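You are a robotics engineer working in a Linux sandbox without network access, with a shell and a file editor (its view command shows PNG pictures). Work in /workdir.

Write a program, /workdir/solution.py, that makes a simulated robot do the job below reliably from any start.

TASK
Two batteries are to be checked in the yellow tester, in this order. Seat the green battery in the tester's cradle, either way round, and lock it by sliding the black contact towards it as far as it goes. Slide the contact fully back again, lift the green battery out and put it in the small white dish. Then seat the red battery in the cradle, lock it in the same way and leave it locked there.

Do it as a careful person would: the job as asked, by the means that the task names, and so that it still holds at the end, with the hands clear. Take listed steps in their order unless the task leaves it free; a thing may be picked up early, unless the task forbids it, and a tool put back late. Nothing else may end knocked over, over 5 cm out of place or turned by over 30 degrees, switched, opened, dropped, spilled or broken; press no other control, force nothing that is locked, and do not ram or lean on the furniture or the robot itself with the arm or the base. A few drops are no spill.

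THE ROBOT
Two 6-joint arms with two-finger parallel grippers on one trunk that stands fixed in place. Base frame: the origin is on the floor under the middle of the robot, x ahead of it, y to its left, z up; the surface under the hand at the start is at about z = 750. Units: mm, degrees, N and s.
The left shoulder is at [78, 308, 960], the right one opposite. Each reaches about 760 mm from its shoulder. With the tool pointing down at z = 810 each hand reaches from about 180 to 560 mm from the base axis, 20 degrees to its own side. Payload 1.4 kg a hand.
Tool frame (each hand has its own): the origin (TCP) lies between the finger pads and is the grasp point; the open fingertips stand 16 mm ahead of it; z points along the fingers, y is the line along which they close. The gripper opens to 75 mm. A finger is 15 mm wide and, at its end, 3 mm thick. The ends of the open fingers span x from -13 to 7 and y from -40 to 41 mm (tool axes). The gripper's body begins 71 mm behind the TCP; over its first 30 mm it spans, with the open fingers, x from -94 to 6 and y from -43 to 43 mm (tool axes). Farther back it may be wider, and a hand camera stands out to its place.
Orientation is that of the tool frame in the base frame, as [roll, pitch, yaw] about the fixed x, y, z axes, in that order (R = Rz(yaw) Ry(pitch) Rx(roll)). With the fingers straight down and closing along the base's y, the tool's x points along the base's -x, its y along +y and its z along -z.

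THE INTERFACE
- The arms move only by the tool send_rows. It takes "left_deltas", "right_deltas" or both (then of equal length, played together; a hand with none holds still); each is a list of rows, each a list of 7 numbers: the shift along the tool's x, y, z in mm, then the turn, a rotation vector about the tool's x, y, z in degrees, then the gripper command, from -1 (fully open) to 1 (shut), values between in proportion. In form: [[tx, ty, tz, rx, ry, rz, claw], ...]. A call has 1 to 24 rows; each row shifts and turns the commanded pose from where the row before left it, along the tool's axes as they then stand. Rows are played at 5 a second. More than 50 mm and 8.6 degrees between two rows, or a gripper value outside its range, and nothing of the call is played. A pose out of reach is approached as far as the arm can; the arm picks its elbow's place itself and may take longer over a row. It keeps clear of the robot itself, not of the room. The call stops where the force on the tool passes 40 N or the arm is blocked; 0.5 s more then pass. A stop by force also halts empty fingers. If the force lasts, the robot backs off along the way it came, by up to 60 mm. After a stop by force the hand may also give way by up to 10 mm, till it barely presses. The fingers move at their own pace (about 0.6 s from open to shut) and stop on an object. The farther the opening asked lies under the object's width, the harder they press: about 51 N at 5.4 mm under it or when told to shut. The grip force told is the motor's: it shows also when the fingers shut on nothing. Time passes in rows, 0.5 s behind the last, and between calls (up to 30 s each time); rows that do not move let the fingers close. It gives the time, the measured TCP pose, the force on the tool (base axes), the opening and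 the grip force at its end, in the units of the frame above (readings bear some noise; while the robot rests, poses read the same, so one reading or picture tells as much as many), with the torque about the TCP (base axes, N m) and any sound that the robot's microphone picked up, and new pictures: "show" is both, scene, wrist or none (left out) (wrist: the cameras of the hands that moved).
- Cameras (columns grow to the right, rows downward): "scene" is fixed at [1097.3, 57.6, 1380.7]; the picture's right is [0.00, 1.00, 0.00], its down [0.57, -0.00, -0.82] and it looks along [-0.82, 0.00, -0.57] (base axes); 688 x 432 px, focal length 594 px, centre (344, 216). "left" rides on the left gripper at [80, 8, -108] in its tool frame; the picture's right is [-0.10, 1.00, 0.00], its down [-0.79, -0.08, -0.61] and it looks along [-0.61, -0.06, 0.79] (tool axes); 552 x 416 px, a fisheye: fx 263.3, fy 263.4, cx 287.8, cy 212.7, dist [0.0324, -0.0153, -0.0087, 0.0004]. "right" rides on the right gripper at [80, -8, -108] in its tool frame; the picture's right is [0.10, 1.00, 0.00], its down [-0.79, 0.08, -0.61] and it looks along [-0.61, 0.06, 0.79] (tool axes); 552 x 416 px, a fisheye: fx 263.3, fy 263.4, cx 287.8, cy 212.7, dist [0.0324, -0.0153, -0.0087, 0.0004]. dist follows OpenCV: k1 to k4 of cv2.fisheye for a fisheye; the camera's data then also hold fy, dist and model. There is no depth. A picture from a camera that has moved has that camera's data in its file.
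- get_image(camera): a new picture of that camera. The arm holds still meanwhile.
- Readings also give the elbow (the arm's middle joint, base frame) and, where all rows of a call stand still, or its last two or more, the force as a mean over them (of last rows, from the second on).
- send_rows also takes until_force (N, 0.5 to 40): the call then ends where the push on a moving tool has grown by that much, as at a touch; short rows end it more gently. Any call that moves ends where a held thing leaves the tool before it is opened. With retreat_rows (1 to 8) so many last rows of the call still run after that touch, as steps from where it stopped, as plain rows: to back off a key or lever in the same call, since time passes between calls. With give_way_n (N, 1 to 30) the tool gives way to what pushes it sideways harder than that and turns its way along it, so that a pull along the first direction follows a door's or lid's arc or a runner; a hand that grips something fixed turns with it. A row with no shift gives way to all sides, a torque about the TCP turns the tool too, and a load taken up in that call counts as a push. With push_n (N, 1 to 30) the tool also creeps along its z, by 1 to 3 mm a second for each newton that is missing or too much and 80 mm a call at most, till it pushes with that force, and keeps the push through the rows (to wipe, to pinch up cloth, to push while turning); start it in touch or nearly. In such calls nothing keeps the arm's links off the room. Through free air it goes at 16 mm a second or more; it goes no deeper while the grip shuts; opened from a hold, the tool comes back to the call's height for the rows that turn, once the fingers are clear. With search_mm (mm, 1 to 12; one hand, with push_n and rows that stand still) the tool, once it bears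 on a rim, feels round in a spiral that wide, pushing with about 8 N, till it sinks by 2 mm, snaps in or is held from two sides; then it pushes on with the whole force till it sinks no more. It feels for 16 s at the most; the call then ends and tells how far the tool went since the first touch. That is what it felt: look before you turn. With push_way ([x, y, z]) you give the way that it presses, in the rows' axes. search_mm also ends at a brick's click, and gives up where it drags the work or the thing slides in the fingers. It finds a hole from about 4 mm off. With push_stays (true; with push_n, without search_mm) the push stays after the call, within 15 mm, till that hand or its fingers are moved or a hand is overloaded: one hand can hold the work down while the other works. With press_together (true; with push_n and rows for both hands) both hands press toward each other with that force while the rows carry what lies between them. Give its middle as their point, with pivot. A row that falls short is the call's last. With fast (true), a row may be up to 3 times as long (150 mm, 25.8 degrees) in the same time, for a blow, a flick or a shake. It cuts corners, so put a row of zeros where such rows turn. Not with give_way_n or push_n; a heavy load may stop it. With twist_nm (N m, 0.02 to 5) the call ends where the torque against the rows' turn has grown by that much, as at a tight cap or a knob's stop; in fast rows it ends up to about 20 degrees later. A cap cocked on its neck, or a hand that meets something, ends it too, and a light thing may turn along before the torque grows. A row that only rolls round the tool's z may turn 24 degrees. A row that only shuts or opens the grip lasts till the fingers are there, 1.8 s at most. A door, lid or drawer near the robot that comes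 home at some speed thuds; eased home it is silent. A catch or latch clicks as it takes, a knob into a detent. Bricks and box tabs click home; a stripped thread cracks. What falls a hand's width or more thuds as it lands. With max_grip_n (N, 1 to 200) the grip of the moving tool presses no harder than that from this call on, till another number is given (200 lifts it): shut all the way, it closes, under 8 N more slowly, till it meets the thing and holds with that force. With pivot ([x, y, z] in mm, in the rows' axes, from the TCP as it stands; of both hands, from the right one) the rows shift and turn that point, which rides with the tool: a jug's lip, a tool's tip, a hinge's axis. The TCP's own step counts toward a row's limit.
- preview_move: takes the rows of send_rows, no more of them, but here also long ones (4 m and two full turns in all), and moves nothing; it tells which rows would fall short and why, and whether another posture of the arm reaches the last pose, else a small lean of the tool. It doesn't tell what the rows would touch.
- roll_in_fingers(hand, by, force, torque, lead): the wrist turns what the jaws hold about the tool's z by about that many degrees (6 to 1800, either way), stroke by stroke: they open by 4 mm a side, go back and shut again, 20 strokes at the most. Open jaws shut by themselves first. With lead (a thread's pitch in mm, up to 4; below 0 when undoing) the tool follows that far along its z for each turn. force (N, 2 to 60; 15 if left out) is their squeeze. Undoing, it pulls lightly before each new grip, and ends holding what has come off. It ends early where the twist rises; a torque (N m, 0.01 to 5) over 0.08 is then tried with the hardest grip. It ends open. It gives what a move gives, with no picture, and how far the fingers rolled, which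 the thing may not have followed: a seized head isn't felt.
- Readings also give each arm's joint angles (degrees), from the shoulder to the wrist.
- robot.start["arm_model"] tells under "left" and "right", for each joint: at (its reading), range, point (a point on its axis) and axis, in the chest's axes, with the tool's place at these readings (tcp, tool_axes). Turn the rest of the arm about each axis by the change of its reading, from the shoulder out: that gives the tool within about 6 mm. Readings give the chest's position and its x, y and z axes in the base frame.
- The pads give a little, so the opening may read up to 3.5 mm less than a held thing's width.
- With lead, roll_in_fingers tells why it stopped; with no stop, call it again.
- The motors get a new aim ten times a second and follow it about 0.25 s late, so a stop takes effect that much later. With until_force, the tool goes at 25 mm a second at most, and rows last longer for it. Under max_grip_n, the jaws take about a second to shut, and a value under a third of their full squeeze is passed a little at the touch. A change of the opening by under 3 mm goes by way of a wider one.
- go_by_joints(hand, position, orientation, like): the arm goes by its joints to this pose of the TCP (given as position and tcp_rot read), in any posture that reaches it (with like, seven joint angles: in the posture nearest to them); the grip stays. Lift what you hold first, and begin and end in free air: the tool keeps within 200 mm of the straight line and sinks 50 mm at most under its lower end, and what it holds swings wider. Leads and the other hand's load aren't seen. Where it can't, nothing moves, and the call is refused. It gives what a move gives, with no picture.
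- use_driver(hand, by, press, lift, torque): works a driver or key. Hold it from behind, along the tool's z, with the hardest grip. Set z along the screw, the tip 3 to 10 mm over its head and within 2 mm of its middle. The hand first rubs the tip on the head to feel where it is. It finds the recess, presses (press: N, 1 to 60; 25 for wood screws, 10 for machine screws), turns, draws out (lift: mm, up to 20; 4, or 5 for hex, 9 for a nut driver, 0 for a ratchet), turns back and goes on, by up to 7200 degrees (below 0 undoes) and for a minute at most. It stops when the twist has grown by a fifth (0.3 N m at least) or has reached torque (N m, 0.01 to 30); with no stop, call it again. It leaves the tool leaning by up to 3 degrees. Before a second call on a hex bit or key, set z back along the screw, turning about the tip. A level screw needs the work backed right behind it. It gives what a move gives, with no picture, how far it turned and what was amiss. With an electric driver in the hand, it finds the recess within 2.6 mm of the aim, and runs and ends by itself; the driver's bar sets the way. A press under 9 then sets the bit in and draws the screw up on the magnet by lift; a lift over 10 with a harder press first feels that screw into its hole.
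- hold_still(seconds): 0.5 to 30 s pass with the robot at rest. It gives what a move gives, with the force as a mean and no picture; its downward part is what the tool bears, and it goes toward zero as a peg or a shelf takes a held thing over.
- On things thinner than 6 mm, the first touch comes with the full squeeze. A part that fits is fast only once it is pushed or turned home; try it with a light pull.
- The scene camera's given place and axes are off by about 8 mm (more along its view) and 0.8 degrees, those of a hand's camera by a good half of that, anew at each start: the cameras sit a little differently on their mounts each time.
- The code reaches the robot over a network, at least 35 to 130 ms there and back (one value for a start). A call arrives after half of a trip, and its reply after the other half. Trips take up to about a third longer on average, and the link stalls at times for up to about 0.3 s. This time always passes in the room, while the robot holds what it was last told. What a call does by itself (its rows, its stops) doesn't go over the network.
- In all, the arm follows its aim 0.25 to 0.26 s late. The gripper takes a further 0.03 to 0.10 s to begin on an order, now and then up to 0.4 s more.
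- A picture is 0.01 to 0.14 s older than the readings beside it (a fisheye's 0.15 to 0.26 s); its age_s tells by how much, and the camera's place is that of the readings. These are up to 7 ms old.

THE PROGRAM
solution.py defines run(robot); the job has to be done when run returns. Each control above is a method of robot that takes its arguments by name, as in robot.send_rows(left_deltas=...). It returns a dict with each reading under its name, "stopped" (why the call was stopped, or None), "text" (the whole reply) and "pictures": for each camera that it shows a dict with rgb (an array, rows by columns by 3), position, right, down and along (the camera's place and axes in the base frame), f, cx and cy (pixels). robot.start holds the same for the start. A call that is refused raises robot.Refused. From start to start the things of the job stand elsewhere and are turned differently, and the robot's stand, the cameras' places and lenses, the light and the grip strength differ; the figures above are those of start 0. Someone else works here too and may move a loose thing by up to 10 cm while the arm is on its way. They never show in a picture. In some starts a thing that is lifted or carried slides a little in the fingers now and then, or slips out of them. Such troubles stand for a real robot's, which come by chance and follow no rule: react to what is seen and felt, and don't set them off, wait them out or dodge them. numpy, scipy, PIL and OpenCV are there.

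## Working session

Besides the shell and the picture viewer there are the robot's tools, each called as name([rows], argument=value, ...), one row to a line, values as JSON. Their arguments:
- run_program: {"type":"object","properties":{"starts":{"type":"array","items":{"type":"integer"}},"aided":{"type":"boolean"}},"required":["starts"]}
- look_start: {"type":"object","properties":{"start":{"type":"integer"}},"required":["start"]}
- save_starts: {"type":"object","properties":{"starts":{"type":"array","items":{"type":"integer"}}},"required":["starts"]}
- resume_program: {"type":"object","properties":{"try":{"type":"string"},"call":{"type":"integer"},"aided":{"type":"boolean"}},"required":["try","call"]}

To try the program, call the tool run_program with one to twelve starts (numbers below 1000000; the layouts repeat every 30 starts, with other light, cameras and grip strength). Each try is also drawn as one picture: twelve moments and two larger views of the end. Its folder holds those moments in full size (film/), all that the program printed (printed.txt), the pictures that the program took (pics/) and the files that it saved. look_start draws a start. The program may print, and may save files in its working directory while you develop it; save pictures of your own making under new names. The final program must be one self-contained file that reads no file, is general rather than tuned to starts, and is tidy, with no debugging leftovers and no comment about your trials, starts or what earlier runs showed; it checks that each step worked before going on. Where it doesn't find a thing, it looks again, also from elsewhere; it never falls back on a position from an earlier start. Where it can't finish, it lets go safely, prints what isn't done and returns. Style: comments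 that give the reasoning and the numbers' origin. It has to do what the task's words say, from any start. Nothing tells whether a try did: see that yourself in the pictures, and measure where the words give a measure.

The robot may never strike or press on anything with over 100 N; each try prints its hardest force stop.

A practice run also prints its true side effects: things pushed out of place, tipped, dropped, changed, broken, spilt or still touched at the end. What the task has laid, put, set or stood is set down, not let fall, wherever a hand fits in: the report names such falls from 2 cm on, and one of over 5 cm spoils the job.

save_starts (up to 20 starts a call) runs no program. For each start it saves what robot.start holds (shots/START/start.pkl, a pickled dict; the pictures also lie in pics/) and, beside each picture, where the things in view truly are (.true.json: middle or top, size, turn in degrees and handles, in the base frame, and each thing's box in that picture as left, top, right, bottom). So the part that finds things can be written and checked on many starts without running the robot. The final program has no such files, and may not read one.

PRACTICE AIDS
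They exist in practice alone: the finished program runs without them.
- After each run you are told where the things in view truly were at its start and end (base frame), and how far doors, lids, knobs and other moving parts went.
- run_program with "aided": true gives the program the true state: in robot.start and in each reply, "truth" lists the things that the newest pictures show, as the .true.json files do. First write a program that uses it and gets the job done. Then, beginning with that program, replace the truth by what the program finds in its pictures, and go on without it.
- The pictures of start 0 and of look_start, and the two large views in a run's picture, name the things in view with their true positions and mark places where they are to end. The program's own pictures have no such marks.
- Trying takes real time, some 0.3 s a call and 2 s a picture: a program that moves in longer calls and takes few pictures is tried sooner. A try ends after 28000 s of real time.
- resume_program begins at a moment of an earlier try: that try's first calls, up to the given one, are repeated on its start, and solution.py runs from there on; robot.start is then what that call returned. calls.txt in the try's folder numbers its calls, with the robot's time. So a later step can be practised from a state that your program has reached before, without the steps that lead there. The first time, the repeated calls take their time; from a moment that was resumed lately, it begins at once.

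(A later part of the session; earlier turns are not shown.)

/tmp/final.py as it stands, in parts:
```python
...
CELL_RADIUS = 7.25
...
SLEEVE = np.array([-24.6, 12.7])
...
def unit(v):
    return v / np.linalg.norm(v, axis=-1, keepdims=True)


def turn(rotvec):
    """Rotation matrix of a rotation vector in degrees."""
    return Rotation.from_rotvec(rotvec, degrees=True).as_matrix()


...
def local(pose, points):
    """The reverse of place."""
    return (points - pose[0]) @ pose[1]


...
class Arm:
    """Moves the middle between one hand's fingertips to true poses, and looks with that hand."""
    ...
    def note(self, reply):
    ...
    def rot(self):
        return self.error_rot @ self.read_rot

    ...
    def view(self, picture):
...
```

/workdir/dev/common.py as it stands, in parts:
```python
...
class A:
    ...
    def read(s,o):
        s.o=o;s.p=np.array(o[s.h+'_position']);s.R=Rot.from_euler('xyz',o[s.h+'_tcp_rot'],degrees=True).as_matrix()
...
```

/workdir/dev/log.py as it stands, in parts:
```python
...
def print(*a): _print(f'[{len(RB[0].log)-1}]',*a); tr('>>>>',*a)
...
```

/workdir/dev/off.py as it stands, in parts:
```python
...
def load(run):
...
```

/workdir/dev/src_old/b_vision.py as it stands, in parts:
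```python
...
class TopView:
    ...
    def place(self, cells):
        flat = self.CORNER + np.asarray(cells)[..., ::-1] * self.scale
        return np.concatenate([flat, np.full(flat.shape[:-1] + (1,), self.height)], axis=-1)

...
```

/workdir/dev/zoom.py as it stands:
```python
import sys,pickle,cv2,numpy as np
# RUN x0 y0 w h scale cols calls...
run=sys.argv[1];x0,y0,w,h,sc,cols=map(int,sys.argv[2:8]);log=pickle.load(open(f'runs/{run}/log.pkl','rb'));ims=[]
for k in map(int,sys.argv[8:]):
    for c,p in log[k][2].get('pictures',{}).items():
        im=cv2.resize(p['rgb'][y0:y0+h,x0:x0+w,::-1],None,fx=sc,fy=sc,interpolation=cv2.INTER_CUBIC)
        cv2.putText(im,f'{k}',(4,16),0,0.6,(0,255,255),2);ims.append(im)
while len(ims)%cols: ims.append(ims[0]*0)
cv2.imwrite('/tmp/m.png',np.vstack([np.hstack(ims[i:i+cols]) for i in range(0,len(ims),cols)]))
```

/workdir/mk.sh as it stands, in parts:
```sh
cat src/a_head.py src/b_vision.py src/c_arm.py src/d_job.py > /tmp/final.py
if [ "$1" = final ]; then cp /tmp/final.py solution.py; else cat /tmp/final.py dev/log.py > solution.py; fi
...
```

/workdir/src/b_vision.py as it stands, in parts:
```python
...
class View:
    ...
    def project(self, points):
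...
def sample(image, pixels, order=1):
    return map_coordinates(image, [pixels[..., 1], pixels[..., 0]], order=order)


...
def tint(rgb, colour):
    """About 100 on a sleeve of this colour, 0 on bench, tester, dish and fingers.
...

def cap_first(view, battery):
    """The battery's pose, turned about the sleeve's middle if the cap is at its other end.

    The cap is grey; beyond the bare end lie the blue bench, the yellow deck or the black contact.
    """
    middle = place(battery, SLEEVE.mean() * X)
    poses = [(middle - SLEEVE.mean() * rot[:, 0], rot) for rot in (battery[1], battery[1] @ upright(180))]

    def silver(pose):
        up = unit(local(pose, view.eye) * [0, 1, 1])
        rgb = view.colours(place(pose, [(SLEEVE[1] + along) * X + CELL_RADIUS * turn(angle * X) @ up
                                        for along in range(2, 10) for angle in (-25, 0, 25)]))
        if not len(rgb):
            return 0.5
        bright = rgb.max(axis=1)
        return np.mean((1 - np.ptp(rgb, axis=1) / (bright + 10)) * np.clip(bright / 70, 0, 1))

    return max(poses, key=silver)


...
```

```bash
cd /workdir; awk '$1>=94 && $1<=101' runs/019_start287/trace.txt | cut -c1-140; python dev/zoom.py 019_start287 220 110 130 130 3 4 88 94 97 101; cp /tmp/m.png /tmp/m1.png;  python dev/zoom.py 011_start15 220 110 130 130 3 4 15 20 23 26; python -c "
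import cv2,numpy as np;cv2.imwrite('/tmp/m.png',np.vstack([cv2.imread('/tmp/m1.png'),cv2.imread('/tmp/m.png')]))"
```

```text
 94 fit_tester [420.5 -50.5 763.7] yaw 0.6 dip -0.0 sup 0.95 seen 0.85
 94   tip in T [ 0.8 -0.2 20.7] err -2.95 [-0.7  1.1  0. ]
 94 fit_battery [421.8 -50.2 784.8] yaw 91.9 dip -4.0 sup 0.5 seen 0.39
 94 fit_battery [421.9 -51.  784. ] yaw 92.3 dip -3.4 sup 0.5 seen 0.39
 94 fit_battery [421.8 -49.4 785.6] yaw 91.7 dip -4.3 sup 0.53 seen 0.37
 94 fit_battery [422.5 -72.6 784. ] yaw 91.7 dip -4.9 sup 0.24 seen 0.54
 94 fit_battery [421.3 -25.  785.5] yaw 92.1 dip -5.3 sup 0.14 seen 0.8
 94   held [ 0.5  0.6 -0.2] [0.97, -0.02, -0.24]
 95     l to [419.9 -51.  765.1] err [ 1.  -0.2  5.2] rot [ 0.1 -0.1  0.1] w 13.0 t 109.6 
 97 fit_tester [420.7 -50.7 763.9] yaw 0.7 dip -0.0 sup 0.94 seen 0.83
 97   tip in T [ 1.6 -1.3  9.9] err -2.88 [-0.6  1.1  0. ]
 97 fit_battery [422.8 -51.8 774.3] yaw 92.2 dip -2.2 sup 0.39 seen 0.39
 97 fit_battery [422.8 -52.6 773.6] yaw 92.1 dip -1.6 sup 0.39 seen 0.39
 97 fit_battery [422.9 -50.8 774.9] yaw 92.2 dip -3.6 sup 0.39 seen 0.39
 97 fit_battery [423.2 -71.5 772.6] yaw 90.7 dip -13.8 sup 0.64 seen 0.48
 97 fit_battery [422.  -26.3 774.8] yaw 92.0 dip -5.3 sup 0.11 seen 0.83
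 97   held [-19.    0.6   4.7] [0.91, 0.0, -0.4]
 97 >>>> seat and lock the green battery: the battery did not go down into the cradle
 97 == recover []
 99     l to [423.  -52.7 812.1] err [ 0.5  0.6 -1.5] rot [ 0.   0.1 -0. ] w 13.0 t 114.0 
 99 == seat ['green']
100     l to [420.7 -50.7 812.1] err [-0.7  0.2 -0.5] rot [ 0.1 -0.1 -0. ] w 13.0 t 116.4 
100   posture yaw 91 pitch 25 roll 0 q [ 42.  46.  74.  42.  73. -45.]
101 fit_tester [422.2 -48.8 763.7] yaw 1.1 dip 0.1 sup 0.89 seen 0.98
101   tip in T [-2.4 -1.8 47.8] err -2.63 [-0.6  1.   0. ]
101 fit_battery [419.9 -64.6 814.1] yaw 90.2 dip -8.8 sup 0.7 seen 0.43
101 fit_battery [419.9 -66.7 813.1] yaw 89.9 dip -8.6 sup 0.65 seen 0.43
101 fit_battery [420.4 -61.8 814.7] yaw 89.4 dip -7.2 sup 0.53 seen 0.41
101 fit_battery [420.9 -85.8 815.8] yaw 90.0 dip 1.4 sup 0.25 seen 0.61
101 fit_battery [420.6 -53.8 814.9] yaw 89.9 dip 1.0 sup 0.44 seen 0.39
101   held [-13.7  -0.3   3.8] [0.83, 0.01, -0.56]
```

View /tmp/m.png

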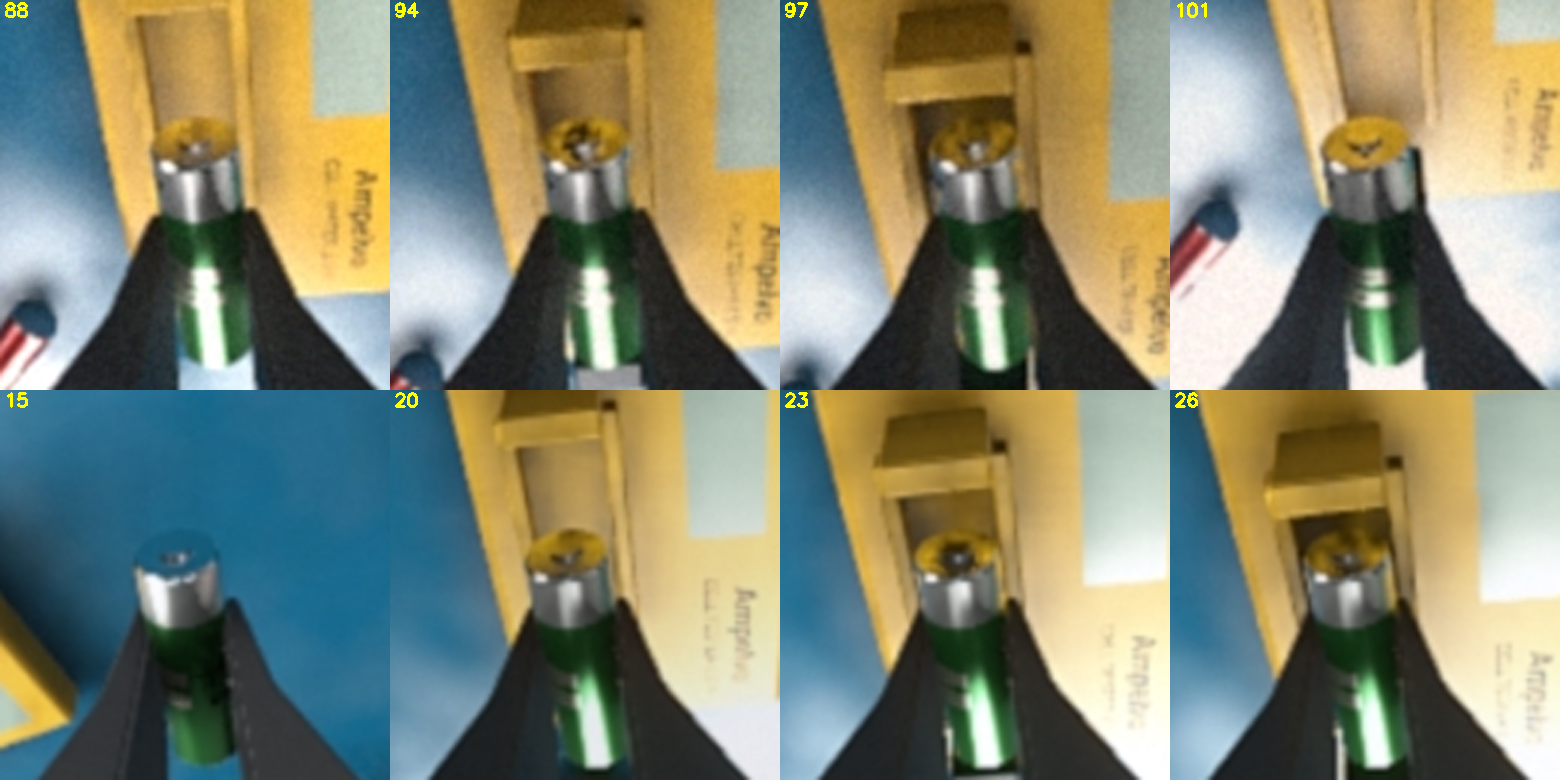

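```bash
cd /workdir; python - <<'E'
p='src/b_vision.py';s=open(p).read()
s=s.replace('''def cap_first(view, battery):''','''def slide_of(view, colour, battery):
    """How far along its axis a battery lies from a pose, going by where its sleeve shows.

    This needs no flanks, which the fingers hide, and a thin stripe beside the glare is enough.
    """
    along = np.arange(-56, 56, 0.5)
    up = unit(local(battery, view.eye) * [0, 1, 1])
    around = CELL_RADIUS * turn(np.outer(np.arange(-60, 61, 10), X)) @ up
    pixels = view.project(place(battery, along[:, None, None] * X + around))
    shows = view.shows(pixels)
    strongest = np.max(sample(tint(view.rgb, colour), pixels) * shows, axis=1)
    votes = (np.minimum(strongest / 25, 2) - 1) * shows.any(axis=1)

    def score(slide):
        beyond = np.abs(along - slide - SLEEVE.mean()) - np.ptp(SLEEVE) / 2
        return votes[beyond < 0].sum() - votes[(beyond >= 0) & (beyond < 8)].sum() - abs(slide)

    return max(np.arange(-20, 20.1, 0.5), key=score)


def cap_first(view, battery):''')
open(p,'w').write(s)
E
cat > dev/t_b6.py <<'E'
import sys;sys.argv=sys.argv[:1]
exec(open('dev/t_b2.py').read())
def hviews(run):
    log=pickle.load(open(f'runs/{run}/log.pkl','rb'));S=pickle.load(open(f'runs/{run}/state.pkl','rb'))
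    rb=types.SimpleNamespace(start=log[0][2]);arms={};h=None
    for l in open(f'runs/{run}/trace.txt'):
        if '== grip_battery' in l: h=None
        m=re.match(r' *(\d+) +held ',l)
        if not m: continue
        k=int(m[1]);(side,pic),=log[k][2]['pictures'].items()
        if side not in arms:
            _c=Arm.calibrate;Arm.calibrate=lambda *a:None;arms[side]=Arm(rb,side);Arm.calibrate=_c
        a=arms[side];j=k
        while side+'_position' not in log[j][2]: j-=1
        a.note(log[j][2]);a.error_shift,a.error_rot,a.mount=S[k]['arms'][side]
        first=h is None
        if first: h=S[k]['held']
        yield k,a.view(pic),S[k]['colour'],(place(a.pose,h[0]),a.rot@h[1]),first
def one(run):
    o=[]
    for k,v,col,p,first in hviews(run):
        o.append((run,k,first,[slide_of(v,col,(p[0]+d*p[1][:,0],p[1]))+d for d in (0,-12,-5,5,12)]))
    return o
runs=[r for r in sorted(os.listdir('runs')) if r>='010' and os.path.exists(f'runs/{r}/state.pkl')]
with Pool(2) as P: R=sum(P.map(one,runs),[])
A=np.array([r[3] for r in R]);print(len(A));print(np.percentile(A,[0,2,10,50,90,98,100],axis=0))
for r in R:
    if abs(r[3][0])>2.5 or max(map(abs,r[3]))>6: print(r[0],r[1],r[2],np.array(r[3]))
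E
export OMP_NUM_THREADS=1; time python dev/t_b6.py
```

```text
419
[[ -5.5 -14.   -7.5  -5.5  -5.5]
 [ -1.   -7.5  -4.8  -1.   -1. ]
 [ -0.5  -1.5  -1.5  -0.5  -0.5]
 [  0.   -0.5  -0.5   0.    0. ]
 [  1.    1.    1.    1.5   1.5]
 [  6.4   6.4   6.4   6.6  12. ]
 [ 13.5   8.   13.5  13.5  14. ]]
010_start15 26 False [  0.5 -12.    0.5   1.    1. ]
010_start23 26 False [  0.5 -11.    0.5   1.    1. ]
010_start29 22 False [-3. -5. -5. -3. -3.]
010_start29 25 False [-3. -4. -4. -3. -3.]
011_start15 20 False [-5.5 -6.5 -5.5 -5.5 -5.5]
011_start15 23 False [ 0.  -8.  -7.5  1.   1. ]
011_start15 26 False [  0.  -14.    0.    0.5   0.5]
018_start210 47 False [  0.5 -10.5   0.5   1.    1. ]
018_start265 29 True [-4.5 -6.5 -5.  -4.5 -4.5]
018_start265 49 True [2.5 2.5 2.5 5.  8. ]
018_start265 51 False [2.5 2.5 2.5 5.  8. ]
018_start265 53 False [7.5 7.5 7.5 7.5 8.5]
018_start265 94 True [1.5 1.5 1.5 5.  7. ]
018_start265 98 False [1.5 1.5 1.5 5.  6.5]
018_start265 174 False [  0. -12.  -5.   5.  12.]
018_start265 179 False [ 4.5  4.5  4.5  5.  12. ]
018_start265 185 False [ 4.5  4.5  4.5  5.  14. ]
018_start265 189 False [12.  8. 12. 12. 12.]
018_start265 192 False [13.5  8.  13.5 13.5 13.5]
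018_start265 197 False [13.5  8.  13.5 13.5 13.5]
018_start265 202 False [13.5  8.  13.5 13.5 13.5]
018_start265 208 False [13.5  8.  13.5 13.5 13.5]
018_start265 214 False [13.5  8.  13.5 13.5 13.5]
018_start265 218 False [13.5  8.  13.5 13.5 13.5]
018_start265 221 False [13.5  8.  13.5 13.5 13.5]
018_start65 95 False [  0. -12.   0.   0.   0.]
019_start287 97 False [  0.  -13.5  -0.5   0.5   0.5]
019_start287 124 False [  0. -12.  -5.   5.  12.]
real	0m10.378s
user	0m14.821s
sys	0m2.140s
```

```bash
cd /workdir; ls; wc -l src/*; cat src/a_head.py; cat src/b_vision.py
```

```text
dev
mk.sh
pics
runs
shots
solution.py
src
start0
tab.py
  123 src/a_head.py
  480 src/b_vision.py
  221 src/c_arm.py
  595 src/d_job.py
 1419 total
"""Check two batteries in the yellow tester.

The scene camera finds the things roughly. The arms' readings are off by millimetres and
degrees, so everything fine is done with the hand cameras: each is calibrated against its own
fingers, and the tester, whose shape is known, tells where the hand truly is. Heights are
settled by a light touch. Every step is checked in a picture before the next one begins.

Units are mm and degrees. A pose is a pair (position, rotation matrix).
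"""
from collections import namedtuple
from itertools import product

import cv2
import numpy as np
from scipy.ndimage import distance_transform_edt, gaussian_filter, map_coordinates
from scipy.optimize import least_squares
from scipy.spatial.transform import Rotation

X, Y, Z = np.eye(3)
BENCH_Z = 750.0

# Tester, in its own frame: the origin is the middle of the cradle's floor, y runs from the
# sliding contact to the fixed one, z is up. Sizes are measured from close pictures.
SLAB = np.array([[-21, -60.5, -14.5], [49, 54.5, 0]])
SLAB_BEVEL = 3.3
DISPLAY = np.array([[24.6, -1.9, 0], [41.3, -1.9, 0], [41.3, 43.9, 0], [24.6, 43.9, 0]])
SLIDER = np.array([[-7.2, -43.6, 0], [7.2, -33.9, 21.6]])
SLIDER_TRAVEL = 16.0
DECK_Z = BENCH_Z + 14
RAIL_HEIGHT = 4.5

# AA cell: x runs from its middle towards the silver cap; the coloured sleeve covers the rest.
CELL_RADIUS = 7.25
CELL_ENDS = np.array([[-25.25, 0, 0], [25.25, 0, 0]])
CELL = CELL_ENDS + CELL_RADIUS * np.array([[0, -1, -1], [0, 1, 1]])
SLEEVE = np.array([-24.6, 12.7])

# Dish: the origin is the middle of its underside.
DISH = np.array([[-37.5, -37.5, 0], [37.5, 37.5, 14]])
DISH_FLOOR = 3.5

# The fingertips stand this far ahead of the TCP and are 13 mm wide.
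TIP_AHEAD = 16.0
TIP_HALF_WIDTH = 6.5
FULL_OPENING = 75.0
# A finger's outline as its camera sees it (tool axes, y counted from the pad), fitted to
# pictures at several openings: down the back, across the tip and up the pad's far edge.
FINGER = np.array([[7.1, 20.2, -42], [6.7, 7.4, -10.5], [6.6, 2.65, 16.8],
                   [5.4, 0.35, 17.8], [-6.4, -0.1, 15.7], [-34.7, 1.1, -17]])


class Trouble(Exception):
    """Something did not go as planned."""


class HeldUp(Trouble):
    """The hand has met something on its way down."""


def unit(v):
    return v / np.linalg.norm(v, axis=-1, keepdims=True)


def turn(rotvec):
    """Rotation matrix of a rotation vector in degrees."""
    return Rotation.from_rotvec(rotvec, degrees=True).as_matrix()


def rotvec_of(rot):
    return Rotation.from_matrix(rot).as_rotvec(degrees=True)


def heading(v):
    return np.degrees(np.arctan2(v[1], v[0]))


def wrap(angle, period=360.0):
    return (angle + period / 2) % period - period / 2


def upright(yaw):
    return turn(yaw * Z)


def at_height(point, height):
    return np.array([point[0], point[1], height])


def place(pose, points):
    """Points of a thing's own frame in the frame in which the thing has this pose."""
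    return pose[0] + np.asarray(points, float) @ pose[1].T


def local(pose, points):
    """The reverse of place."""
    return (points - pose[0]) @ pose[1]


def corners(box):
    return np.array(list(product(*box.T)))


def hand_points(opening):
    """Points on the outside of the fingers and the camera, in tool axes from the fingertips."""
    points = list(corners(np.array([[60, -25, -145], [100, 25, -110]])))
    for back, side in product(range(0, 88, 5), (-1, 1)):
        # A finger grows thicker at its flat face and tapers to an edge at the far side.
        thick = np.interp(back, TIP_AHEAD - FINGER[2::-1, 2], FINGER[2::-1, 1])
        long = TIP_HALF_WIDTH + 0.87 * back
        for x, y in ((TIP_HALF_WIDTH, 0), (TIP_HALF_WIDTH, thick), (-long / 2, thick / 2 + 1), (-long, 2)):
            points.append([x, side * (opening / 2 + y), -back])
    return np.array(points)


def tool_rotation(yaw, pitch=0.0, roll=0.0):
    """Fingers down, with the camera's side towards yaw.

    Pitch leans the hand to the camera's side, about the line along which the fingers close;
    roll leans it about the axis of a battery that lies between the fingers.
    """
    return upright(yaw) @ turn(roll * X) @ turn(pitch * Y) @ np.diag([1.0, -1.0, -1.0])


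# ---------------------------------------------------------------- pictures

class View:
    """A picture with its camera's pose, and what the robot's own hand hides in it."""

    def __init__(self, picture, pose=None):
        self.rgb = gaussian_filter(picture["rgb"].astype(np.float32), (0.6, 0.6, 0))
        if pose is None:
            axes = np.column_stack([picture["right"], picture["down"], picture["along"]])
            pose = np.array(picture["position"], float), Rotation.from_matrix(axes).as_matrix()
        self.eye, self.rot = pose
        self.focal = np.array([picture["f"], picture.get("fy", picture["f"])])
        self.centre = np.array([picture["cx"], picture["cy"]])
        self.fisheye = picture.get("dist")
        self.clear = np.ones(self.rgb.shape[:2], np.uint8)

    def project(self, points):
        rays = (points - self.eye) @ self.rot
        if self.fisheye is None:
            flat = rays[..., :2] / np.maximum(rays[..., 2:], 1.0)
        else:
            radius = np.maximum(np.linalg.norm(rays[..., :2], axis=-1, keepdims=True), 1e-9)
            angle = np.minimum(np.arctan2(radius, rays[..., 2:]), 1.5)
            bent = angle * np.polyval([*self.fisheye[::-1], 1], angle ** 2)
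            flat = rays[..., :2] * bent / radius
        return flat * self.focal + self.centre

    def slid_to(self, points, height):
        """The points at another height that show at the same pixels."""
        return self.eye + (points - self.eye) * (height - self.eye[2]) / (points[..., 2:] - self.eye[2])

    def hide(self, points):
        """Mark the convex hull of these points, and 2 px around it, as hidden."""
        hull = cv2.convexHull(np.round(self.project(points)).astype(np.int32))
        cv2.fillConvexPoly(self.clear, hull, 0)
        cv2.polylines(self.clear, [hull], True, 0, 5)

    def shows(self, pixels):
        return sample(self.clear, pixels, order=0) > 0

    def colours(self, points):
        """The colours seen at those of the points that are not hidden."""
        pixels = self.project(points)
        pixels = pixels[self.shows(pixels)]
        return np.column_stack([sample(self.rgb[..., k], pixels) for k in range(3)])


def sample(image, pixels, order=1):
    return map_coordinates(image, [pixels[..., 1], pixels[..., 0]], order=order)


def disc(diameter):
    return cv2.getStructuringElement(cv2.MORPH_ELLIPSE, (int(diameter) | 1,) * 2)


def yellowness(rgb):
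    return np.minimum(rgb[..., 0], rgb[..., 1]) - rgb[..., 2]


def whiteness(rgb):
    """High on the dish. Glare makes the bench as bright, but leaves it bluish."""
    return 0.5 * rgb.min(axis=-1) - np.ptp(rgb, axis=-1) + np.minimum(rgb[..., 0] - rgb[..., 2], 0) / 2


def darkness(rgb):
    return 255 - rgb.max(axis=-1)


def tint(rgb, colour):
    """About 100 on a sleeve of this colour, 0 on bench, tester, dish and fingers.

    Ratios are used because the hand shades the battery and the light differs.
    """
    r, g, b = np.moveaxis(rgb, -1, 0)
    if colour == "green":
        lead = (g - np.maximum(r, b)) / (g + 20) - 0.03
    else:
        lead = (r - np.maximum(g, b) - np.maximum(g - b, 0)) / (r + 20) - 0.05
    return 100 * np.clip(lead / 0.3, 0, 1)


# ---------------------------------------------------------------- fitting outlines

# Points on a thing's outline (its own frame) with their tangents, the direction in which the
# picture's value falls, and how each point moves with the thing's one free measure.
Outline = namedtuple("Outline", "points tangents outward free")
Fit = namedtuple("Fit", "position rot measure support seen")


def join(parts):
    return Outline(*(np.vstack(column) for column in zip(*parts)))


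def line(start, end, count, outward, trim=0.0, free=0.0):
    tangent = unit(np.subtract(end, start))
    points = np.linspace(start + trim * tangent, end - trim * tangent, count)
    return Outline(points, *(np.broadcast_to(v, points.shape) for v in (tangent, outward, free)))


def box_outline(box, bevel, eye, counts, trim, sign=1.0, free=0.0):
    """Silhouette of a bevelled box: the edges between a face that is seen and one that is not."""
    low, high = box[0] + bevel, box[1] - bevel
    parts = []
    for axis, count in enumerate(counts):
        i, j = (axis + 1) % 3, (axis + 2) % 3
        for side_i, side_j in ((-1, -1), (-1, 1), (1, -1), (1, 1)):
            side = side_i * np.eye(3)[i] + side_j * np.eye(3)[j]
            start, end = np.where(side > 0, high, low), np.where(side < 0, low, high)
            facing = side * (eye - start) > 0
            if facing[i] != facing[j]:
                normal = unit(np.cross(end - start, start - eye))
                normal *= np.sign(normal @ side)
                parts.append(line(start + bevel * normal, end + bevel * normal, count,
                                  sign * normal, trim, free))
    return join(parts)


def slab_outline(eye, _):
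    return box_outline(SLAB, SLAB_BEVEL, eye, (18, 28), 3)


def deck_outline(eye, _):
    """Slab and display: the part of the tester that does not move."""
    parts = [slab_outline(eye, _)]
    for start, end, count in zip(DISPLAY, np.roll(DISPLAY, -1, axis=0), (6, 12, 6, 12)):
        parts.append(line(start, end, count, unit(np.cross(Z, end - start)), 2))
    return join(parts)


def slider_outline(eye, travel):
    return box_outline(SLIDER + travel * Y, 0.6, eye, (8, 4, 5), 1.5, free=Y)


def finger_outline(opening):
    parts = []
    for side in (-1, 1):
        bends = (FINGER + opening / 2 * Y) * [1, side, 1]
        outwards = (side * Y, side * Y, X, -side * Y, -side * Y)
        for start, end, count, outward in zip(bends, bends[1:], (6, 10, 2, 4, 10), outwards):
            trim = np.linalg.norm(end - start) * (0.4 if count == 2 else 0.15)
            parts.append(line(start, end, count, outward, trim))
    return join(parts)


def sleeve_outline(eye, thinning):
    """The sleeve's two flanks and the visible halves of its rims.

    The glossy flanks mirror their surroundings, so they look thinner than they are by a free
    amount.
    """
    up = unit(eye * [0, 1, 1])
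    across = np.cross(X, up)
    parts = []
    for side in (-across, across):
        flank = (CELL_RADIUS - thinning) * side
        parts.append(line(SLEEVE[0] * X + flank, SLEEVE[1] * X + flank, 14, side, 2, -side))
    angle = np.radians(np.linspace(-50, 50, 9))[:, None]
    radial = np.cos(angle) * up + np.sin(angle) * across
    for end in SLEEVE:
        parts.append(Outline(end * X + CELL_RADIUS * radial, np.cross(X, radial),
                             np.tile(np.sign(end) * X, (9, 1)), np.zeros((9, 3))))
    return join(parts)


def dish_outline(eye, _):
    return box_outline(DISH, 2, eye, (14, 14), 7)


def find_edges(view, image, outline, position, rot, reach, contrast):
    """Look across the projected outline for the steepest fall within reach pixels.

    Gives the edges' pixels, the directions of search, which edges were found and which of the
    outline's points are in sight at all.
    """
    def pixels(shift):
        return view.project((outline.points + shift) @ rot.T + position)

    at = pixels(0)
    along = unit(pixels(0.1 * outline.tangents) - at)
    across = along[:, ::-1] * [1, -1]
    across *= np.sign(np.sum(across * (pixels(0.1 * outline.outward) - at), axis=1))[:, None]
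    steps = np.arange(-reach - 2, reach + 2.01, 0.5)
    track = at[:, None] + steps[:, None] * across[:, None]
    profile = np.mean([sample(image, track + k * along[:, None]) for k in (-1, 0, 1)], axis=0)
    clear = view.shows(track)
    fall = (profile[:, :-6] - profile[:, 6:]) * (clear[:, :-6] & clear[:, 6:])
    steps = steps[3:-3]
    # Of two like edges the nearer one is preferred.
    best = np.argmax((fall * (1 - 0.4 * np.abs(steps) / reach))[:, 1:-1], axis=1) + 1
    before, peak, after = (fall[np.arange(len(fall)), best + k] for k in (-1, 0, 1))
    vertex = 0.5 * (before - after) / np.minimum(before - 2 * peak + after, -1e-6)
    offset = steps[best] + 0.5 * np.clip(vertex, -2, 2)
    seen = view.shows(at)
    return at + offset[:, None] * across, across, seen & (peak > contrast), seen


def fit_outline(view, image, shape, pose, sigma, reaches, contrast, measure=0.0):
    """Move a shape from a guessed pose onto the picture's edges, searching ever less widely.

    sigma is the guess's uncertainty: shifts along and turns about the shape's own axes, then
    its free measure. The result's support is the share of the outline in sight that lies
    within a pixel of an edge.
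    """
    sigma = np.maximum(sigma, 1e-3)

    def placed(state):
        change = state * sigma
        return pose[0] + pose[1] @ change[:3], pose[1] @ turn(change[3:6]), measure + change[6]

    state = np.zeros(7)
    for reach in reaches:
        position, rot, size = placed(state)
        outline = shape((view.eye - position) @ rot, size)
        edges, across, found, seen = find_edges(view, image, outline, position, rot, reach, contrast)
        noise = max(0.4, reach / 6)

        def misses(trial):
            new_position, new_rot, new_size = placed(trial)
            points = (outline.points + (new_size - size) * outline.free) @ new_rot.T + new_position
            return np.sum((view.project(points) - edges) * across, axis=1)[found]

        def cost(trial):
            # Cauchy's loss on the edges, so that wrong ones hardly pull; the guess is Gaussian.
            miss = misses(trial) / noise
            return np.concatenate([np.sign(miss) * np.sqrt(np.log1p(miss ** 2)), trial])

        state = least_squares(cost, state, x_scale=1 / np.maximum(sigma, 1), max_nfev=20).x
    support = np.sum(np.abs(misses(state)) < 1.0) / max(seen.sum(), 1)
    return Fit(*placed(state), support, seen.mean())


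# ---------------------------------------------------------------- finding things on the bench

class TopView:
    """A picture redrawn as a plan of the bench at one height, as far as the arms can reach."""

    CORNER = np.array([170.0, -600.0])
    EXTENT = (560, 1200)
    RADIUS = 740

    def __init__(self, view, height, scale):
        self.view, self.height, self.scale = view, height, scale
        rows, columns = np.indices([int(size / scale) for size in self.EXTENT])
        self.places = self.point(np.stack([columns, rows], axis=-1))
        pixels = view.project(self.places).astype(np.float32)
        self.rgb = cv2.remap(view.rgb, pixels, None, cv2.INTER_LINEAR)
        self.clear = cv2.remap(view.clear, pixels, None, cv2.INTER_NEAREST) > 0
        self.clear &= self.distance(np.zeros(3)) < self.RADIUS

    def point(self, cells):
        flat = self.CORNER + np.asarray(cells)[..., ::-1] * self.scale
        return np.concatenate([flat, np.full(flat.shape[:-1] + (1,), self.height)], axis=-1)

    def cell(self, points):
        return (points[..., :2] - self.CORNER)[..., ::-1] / self.scale

    def distance(self, point):
        return np.linalg.norm((self.places - point)[..., :2], axis=-1)

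    def grown(self, mask, diameter):
        return cv2.dilate(mask.astype(np.uint8), disc(diameter / self.scale)) > 0

    def patches(self, mask, gap):
        """Each patch, with gaps closed, as its mask, middle, heading, length and width."""
        mask = cv2.morphologyEx((mask & self.clear).astype(np.uint8), cv2.MORPH_CLOSE, disc(gap / self.scale))
        for contour in cv2.findContours(mask, cv2.RETR_EXTERNAL, cv2.CHAIN_APPROX_SIMPLE)[0]:
            if cv2.contourArea(contour) * self.scale ** 2 < 80:
                continue
            frame = self.point(cv2.boxPoints(cv2.minAreaRect(contour)))
            short, long = sorted(np.diff(frame[:3], axis=0), key=np.linalg.norm)
            patch = cv2.drawContours(np.zeros_like(mask), [contour], 0, 1, -1)
            yield patch, frame.mean(axis=0), heading(long), np.linalg.norm(long), np.linalg.norm(short)


class Surroundings:
    """The room around a lying battery: all in a hand's view that is not blue bench is in the way.

    What stands behind the battery, other than tester and dish, counts as high as the bins at
    the back of the bench. Snags are places where a fingertip has been held up before.
    """

    LOW_Z, HIGH_Z = DECK_Z + 4, BENCH_Z + 55

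    def __init__(self, view, battery, floor, dish, snags):
        self.floor = floor
        self.top = top = TopView(view, BENCH_Z, 1.5)
        r, g, b = np.moveaxis(top.rgb, -1, 0)
        near_dish = top.distance(dish[0]) < 70 if dish else np.zeros_like(top.clear)
        # Glare washes the blue out, so away from the dish the brightest spots need none.
        blue = np.where(near_dish, 0.12 * r + 10, np.interp(r, [0, 150, 230], [10, 28, -15]))
        bare = (b - r > blue) & (g - r > blue / 2) & (b > 0.92 * g)
        high = (top.places[..., 0] > battery[0][0]) & ~near_dish & (yellowness(top.rgb) < 0.25 * r)
        # 0 is bare, 1 low and 2 high; what the hand hides is like the nearest place in sight.
        kind = (~bare * (1 + high)).astype(np.uint8)
        shadow = top.cell(view.slid_to(place(battery, corners(1.1 * CELL)), BENCH_Z))
        cv2.fillConvexPoly(kind, cv2.convexHull(np.round(shadow).astype(np.int32)), 0)
        kind = kind[tuple(distance_transform_edt(~top.clear, return_distances=False, return_indices=True))]
        kind = cv2.morphologyEx(kind, cv2.MORPH_OPEN, disc(8 / top.scale))
        for snag in snags:
            kind[top.distance(snag) < 4] = 2
        self.to_any, self.to_high = (self.signed_distance(kind >= least) for least in (1, 2))

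    def signed_distance(self, mask):
        return self.top.scale * (distance_transform_edt(~mask) - distance_transform_edt(mask))

    def room(self, points):
        """The least gap, sideways, between these points and anything as high as they are."""
        cells = self.top.cell(points)
        low = (points[:, 2] < self.LOW_Z) & (self.floor == BENCH_Z)
        gaps = np.where(low, sample(self.to_any, cells), sample(self.to_high, cells))
        return gaps[points[:, 2] < self.HIGH_Z].min()

    def open_place(self, near):
        """A place on the bench, not far off, with room for the whole hand."""
        score = np.minimum(self.to_any, 60) - 0.4 * self.top.distance(near)
        return self.top.places[np.unravel_index(score.argmax(), score.shape)]


def fit_tester(view, pose, tilt=0.15):
    """The tester's pose, from a guess that is good to 15 mm and to tilt degrees of lean.

    From close by a lean looks much like a shift, so it is left free only in a first look.
    """
    image = yellowness(view.rgb)
    height = 3 + 3 * tilt
    pose = fit_outline(view, image, slab_outline, pose, [12, 12, height, tilt, tilt, 4, 0],
                       (20, 14, 8), 30)[:2]
    fit = fit_outline(view, image, deck_outline, pose, [6, 6, height, tilt, tilt, 3, 0],
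                      (8, 4, 2, 2), 30)
    return fit if fit.support > 0.65 and fit.seen > 0.3 else None


def find_tester(view):
    """The yellow slab of the right size; its display tells which way round it stands."""
    top = TopView(view, DECK_Z - 3, 1.5)
    yellow = yellowness(top.rgb) > 0.25 * top.rgb.max(axis=-1) + 10
    fits = []
    for _, middle, yaw, length, width in top.patches(yellow, 6):
        if 80 < length < 160 and 45 < width < 110:
            for rot in (upright(yaw - 90), upright(yaw + 90)):
                origin = middle + 3 * Z - rot @ (SLAB.mean(axis=0) * [1, 1, 0])
                fit = fit_tester(view, (origin, rot), tilt=3.0)
                if fit:
                    display = view.colours(place(fit, (DISPLAY + DISPLAY.mean(axis=0)) / 2))
                    if len(display) and np.median(yellowness(display) / display.max(axis=1)) < 0.3:
                        fits.append(fit)
    return max(fits, key=lambda fit: fit.support, default=None)


def slider_travel(view, tester):
    """How far the contact stands from its back stop, or None if it does not show clearly."""
    image = darkness(view.rgb)
    fits = [fit_outline(view, image, slider_outline, tester, [0.5, 0.2, 0.3, 0, 0, 0, 6],
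                        (8, 4, 2), 30, guess) for guess in (1, 8, 15)]
    fit = max(fits, key=lambda fit: fit.support)
    return fit.measure if fit.support > 0.55 and fit.seen > 0.2 else None


def shows_reading(view, tester):
    """Whether the display bears digits, which darken a fifth of it when a battery is locked in."""
    low, high = DISPLAY[0] + 2.5, DISPLAY[2] - 2.5
    inside = [[x, y, 0] for x in np.arange(low[0], high[0]) for y in np.arange(low[1], high[1])]
    bright = view.colours(place(tester, inside)).max(axis=1)
    return len(bright) > 0.3 * len(inside) and np.mean(bright < 0.7 * np.percentile(bright, 85)) > 0.05


def battery_patches(view, colour):
    """Sleeve-sized patches of this colour that lie free, best first, as poses of their tops.

    Knobs and caps of the same colours sit on dark things, and the bins are far larger.
    """
    top = TopView(view, BENCH_Z + 2 * CELL_RADIUS, 1.5)
    r, _, b = np.moveaxis(top.rgb, -1, 0)
    blue, yellow = b > 1.25 * r + 8, yellowness(top.rgb) > 0.3 * r + 10
    ground = blue | yellow | (top.rgb.min(axis=-1) > 100)
    # Where yellow meets blue there is a thin green seam.
    seam = top.grown(blue, 7) & top.grown(yellow, 7)
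    found = []
    for patch, middle, yaw, length, width in top.patches((tint(top.rgb, colour) > 22) & ~seam, 16):
        ring = top.grown(patch, 44) & ~top.grown(patch, 14) & top.clear
        if 22 < length < 65 and 4 < width < 30 and length > 1.3 * width and ring.any():
            score = ground[ring].mean() - abs(length - 42) / 100
            if score > 0.55:
                found.append((score, (middle, upright(yaw))))
    return [pose for _, pose in sorted(found, key=lambda item: -item[0])]


def fit_battery(view, colour, pose, sigma):
    """A battery's fit; sigma is for shifts along, across and up, and for dip and heading."""
    # Closing fills in the label and the highlight that runs along the sleeve.
    image = cv2.morphologyEx(tint(view.rgb, colour), cv2.MORPH_CLOSE, disc(13))
    fit = fit_outline(view, image, sleeve_outline, pose, [*sigma[:3], 0, *sigma[3:], 0.5],
                      (12, 8, 4, 2), 20, 1.0)
    return fit if fit.seen > 0.2 else fit._replace(support=0.0)


def slide_of(view, colour, battery):
    """How far along its axis a battery lies from a pose, going by where its sleeve shows.

    This needs no flanks, which the fingers hide, and a thin stripe beside the glare is enough.
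    """
    along = np.arange(-56, 56, 0.5)
    up = unit(local(battery, view.eye) * [0, 1, 1])
    around = CELL_RADIUS * turn(np.outer(np.arange(-60, 61, 10), X)) @ up
    pixels = view.project(place(battery, along[:, None, None] * X + around))
    shows = view.shows(pixels)
    strongest = np.max(sample(tint(view.rgb, colour), pixels) * shows, axis=1)
    votes = (np.minimum(strongest / 25, 2) - 1) * shows.any(axis=1)

    def score(slide):
        beyond = np.abs(along - slide - SLEEVE.mean()) - np.ptp(SLEEVE) / 2
        return votes[beyond < 0].sum() - votes[(beyond >= 0) & (beyond < 8)].sum() - abs(slide)

    return max(np.arange(-20, 20.1, 0.5), key=score)


def cap_first(view, battery):
    """The battery's pose, turned about the sleeve's middle if the cap is at its other end.

    The cap is grey; beyond the bare end lie the blue bench, the yellow deck or the black contact.
    """
    middle = place(battery, SLEEVE.mean() * X)
    poses = [(middle - SLEEVE.mean() * rot[:, 0], rot) for rot in (battery[1], battery[1] @ upright(180))]

    def silver(pose):
        up = unit(local(pose, view.eye) * [0, 1, 1])
        rgb = view.colours(place(pose, [(SLEEVE[1] + along) * X + CELL_RADIUS * turn(angle * X) @ up
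                                        for along in range(2, 10) for angle in (-25, 0, 25)]))
        if not len(rgb):
            return 0.5
        bright = rgb.max(axis=1)
        return np.mean((1 - np.ptp(rgb, axis=1) / (bright + 10)) * np.clip(bright / 70, 0, 1))

    return max(poses, key=silver)


def fit_dish(view, pose, support):
    """The dish's pose, if at least this share of its outline shows and it is white inside."""
    fit = fit_outline(view, whiteness(view.rgb), dish_outline, pose, [8, 8, 3, 0.3, 0.3, 6, 0],
                      (14, 8, 4, 2), 15)
    floor = view.colours(place(fit, list(product(range(-28, 29, 4), range(-28, 29, 4), [DISH_FLOOR]))))
    # Even in the hand's shade the floor's whiteness is over 45; bench and tester are under 0.
    white = len(floor) and np.median(whiteness(floor)) > 20
    return fit if white and fit.support > support and fit.seen > 0.4 else None


def find_dish(view):
    """The white square of the dish's size that is whiter than the bench on all four sides.

    Glare can hide it and mimic it, so the best square must also show the dish's outline.
    """
    top = TopView(view, BENCH_Z + 10, 2.0)
    white = whiteness(top.rgb)
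    clear = top.clear.astype(np.float32)
    offsets = np.stack(np.mgrid[-34:35, -34:35], axis=-1) * top.scale

    def mean_over(region):
        kernel = (region / region.sum()).astype(np.float32)
        share = cv2.filter2D(clear, -1, kernel)
        return np.where(share > 0.3, cv2.filter2D(white * clear, -1, kernel) / (share + 1e-6), np.nan)

    # A dish's floor has a whiteness of 70 or more, a grey tray's under 50.
    floor = mean_over(np.linalg.norm(offsets, axis=-1) < 30) > 55
    best = 20, None
    for yaw in np.arange(0, 90, 7.5):
        contrasts = []
        for side in range(4):
            # A dish is 14 mm deep, so a slanting view smears its outline by some 6 mm either way.
            out, along = np.moveaxis(offsets @ upright(yaw + 90 * side)[:2, :2], -1, 0)
            band = np.abs(along) < 30
            contrasts.append(mean_over(band & (out > 22) & (out < 37))
                             - mean_over(band & (out > 40) & (out < 50)))
        least = np.min(contrasts, axis=0)
        score = np.where(floor & (least > 12), 0.7 * least + 0.3 * np.mean(contrasts, axis=0), 0)
        row, column = np.unravel_index(score.argmax(), score.shape)
        if score[row, column] > best[0]:
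            best = score[row, column], (top.point([column, row]) - 10 * Z, upright(yaw))
    return best[1] and fit_dish(view, best[1], 0.8)
```

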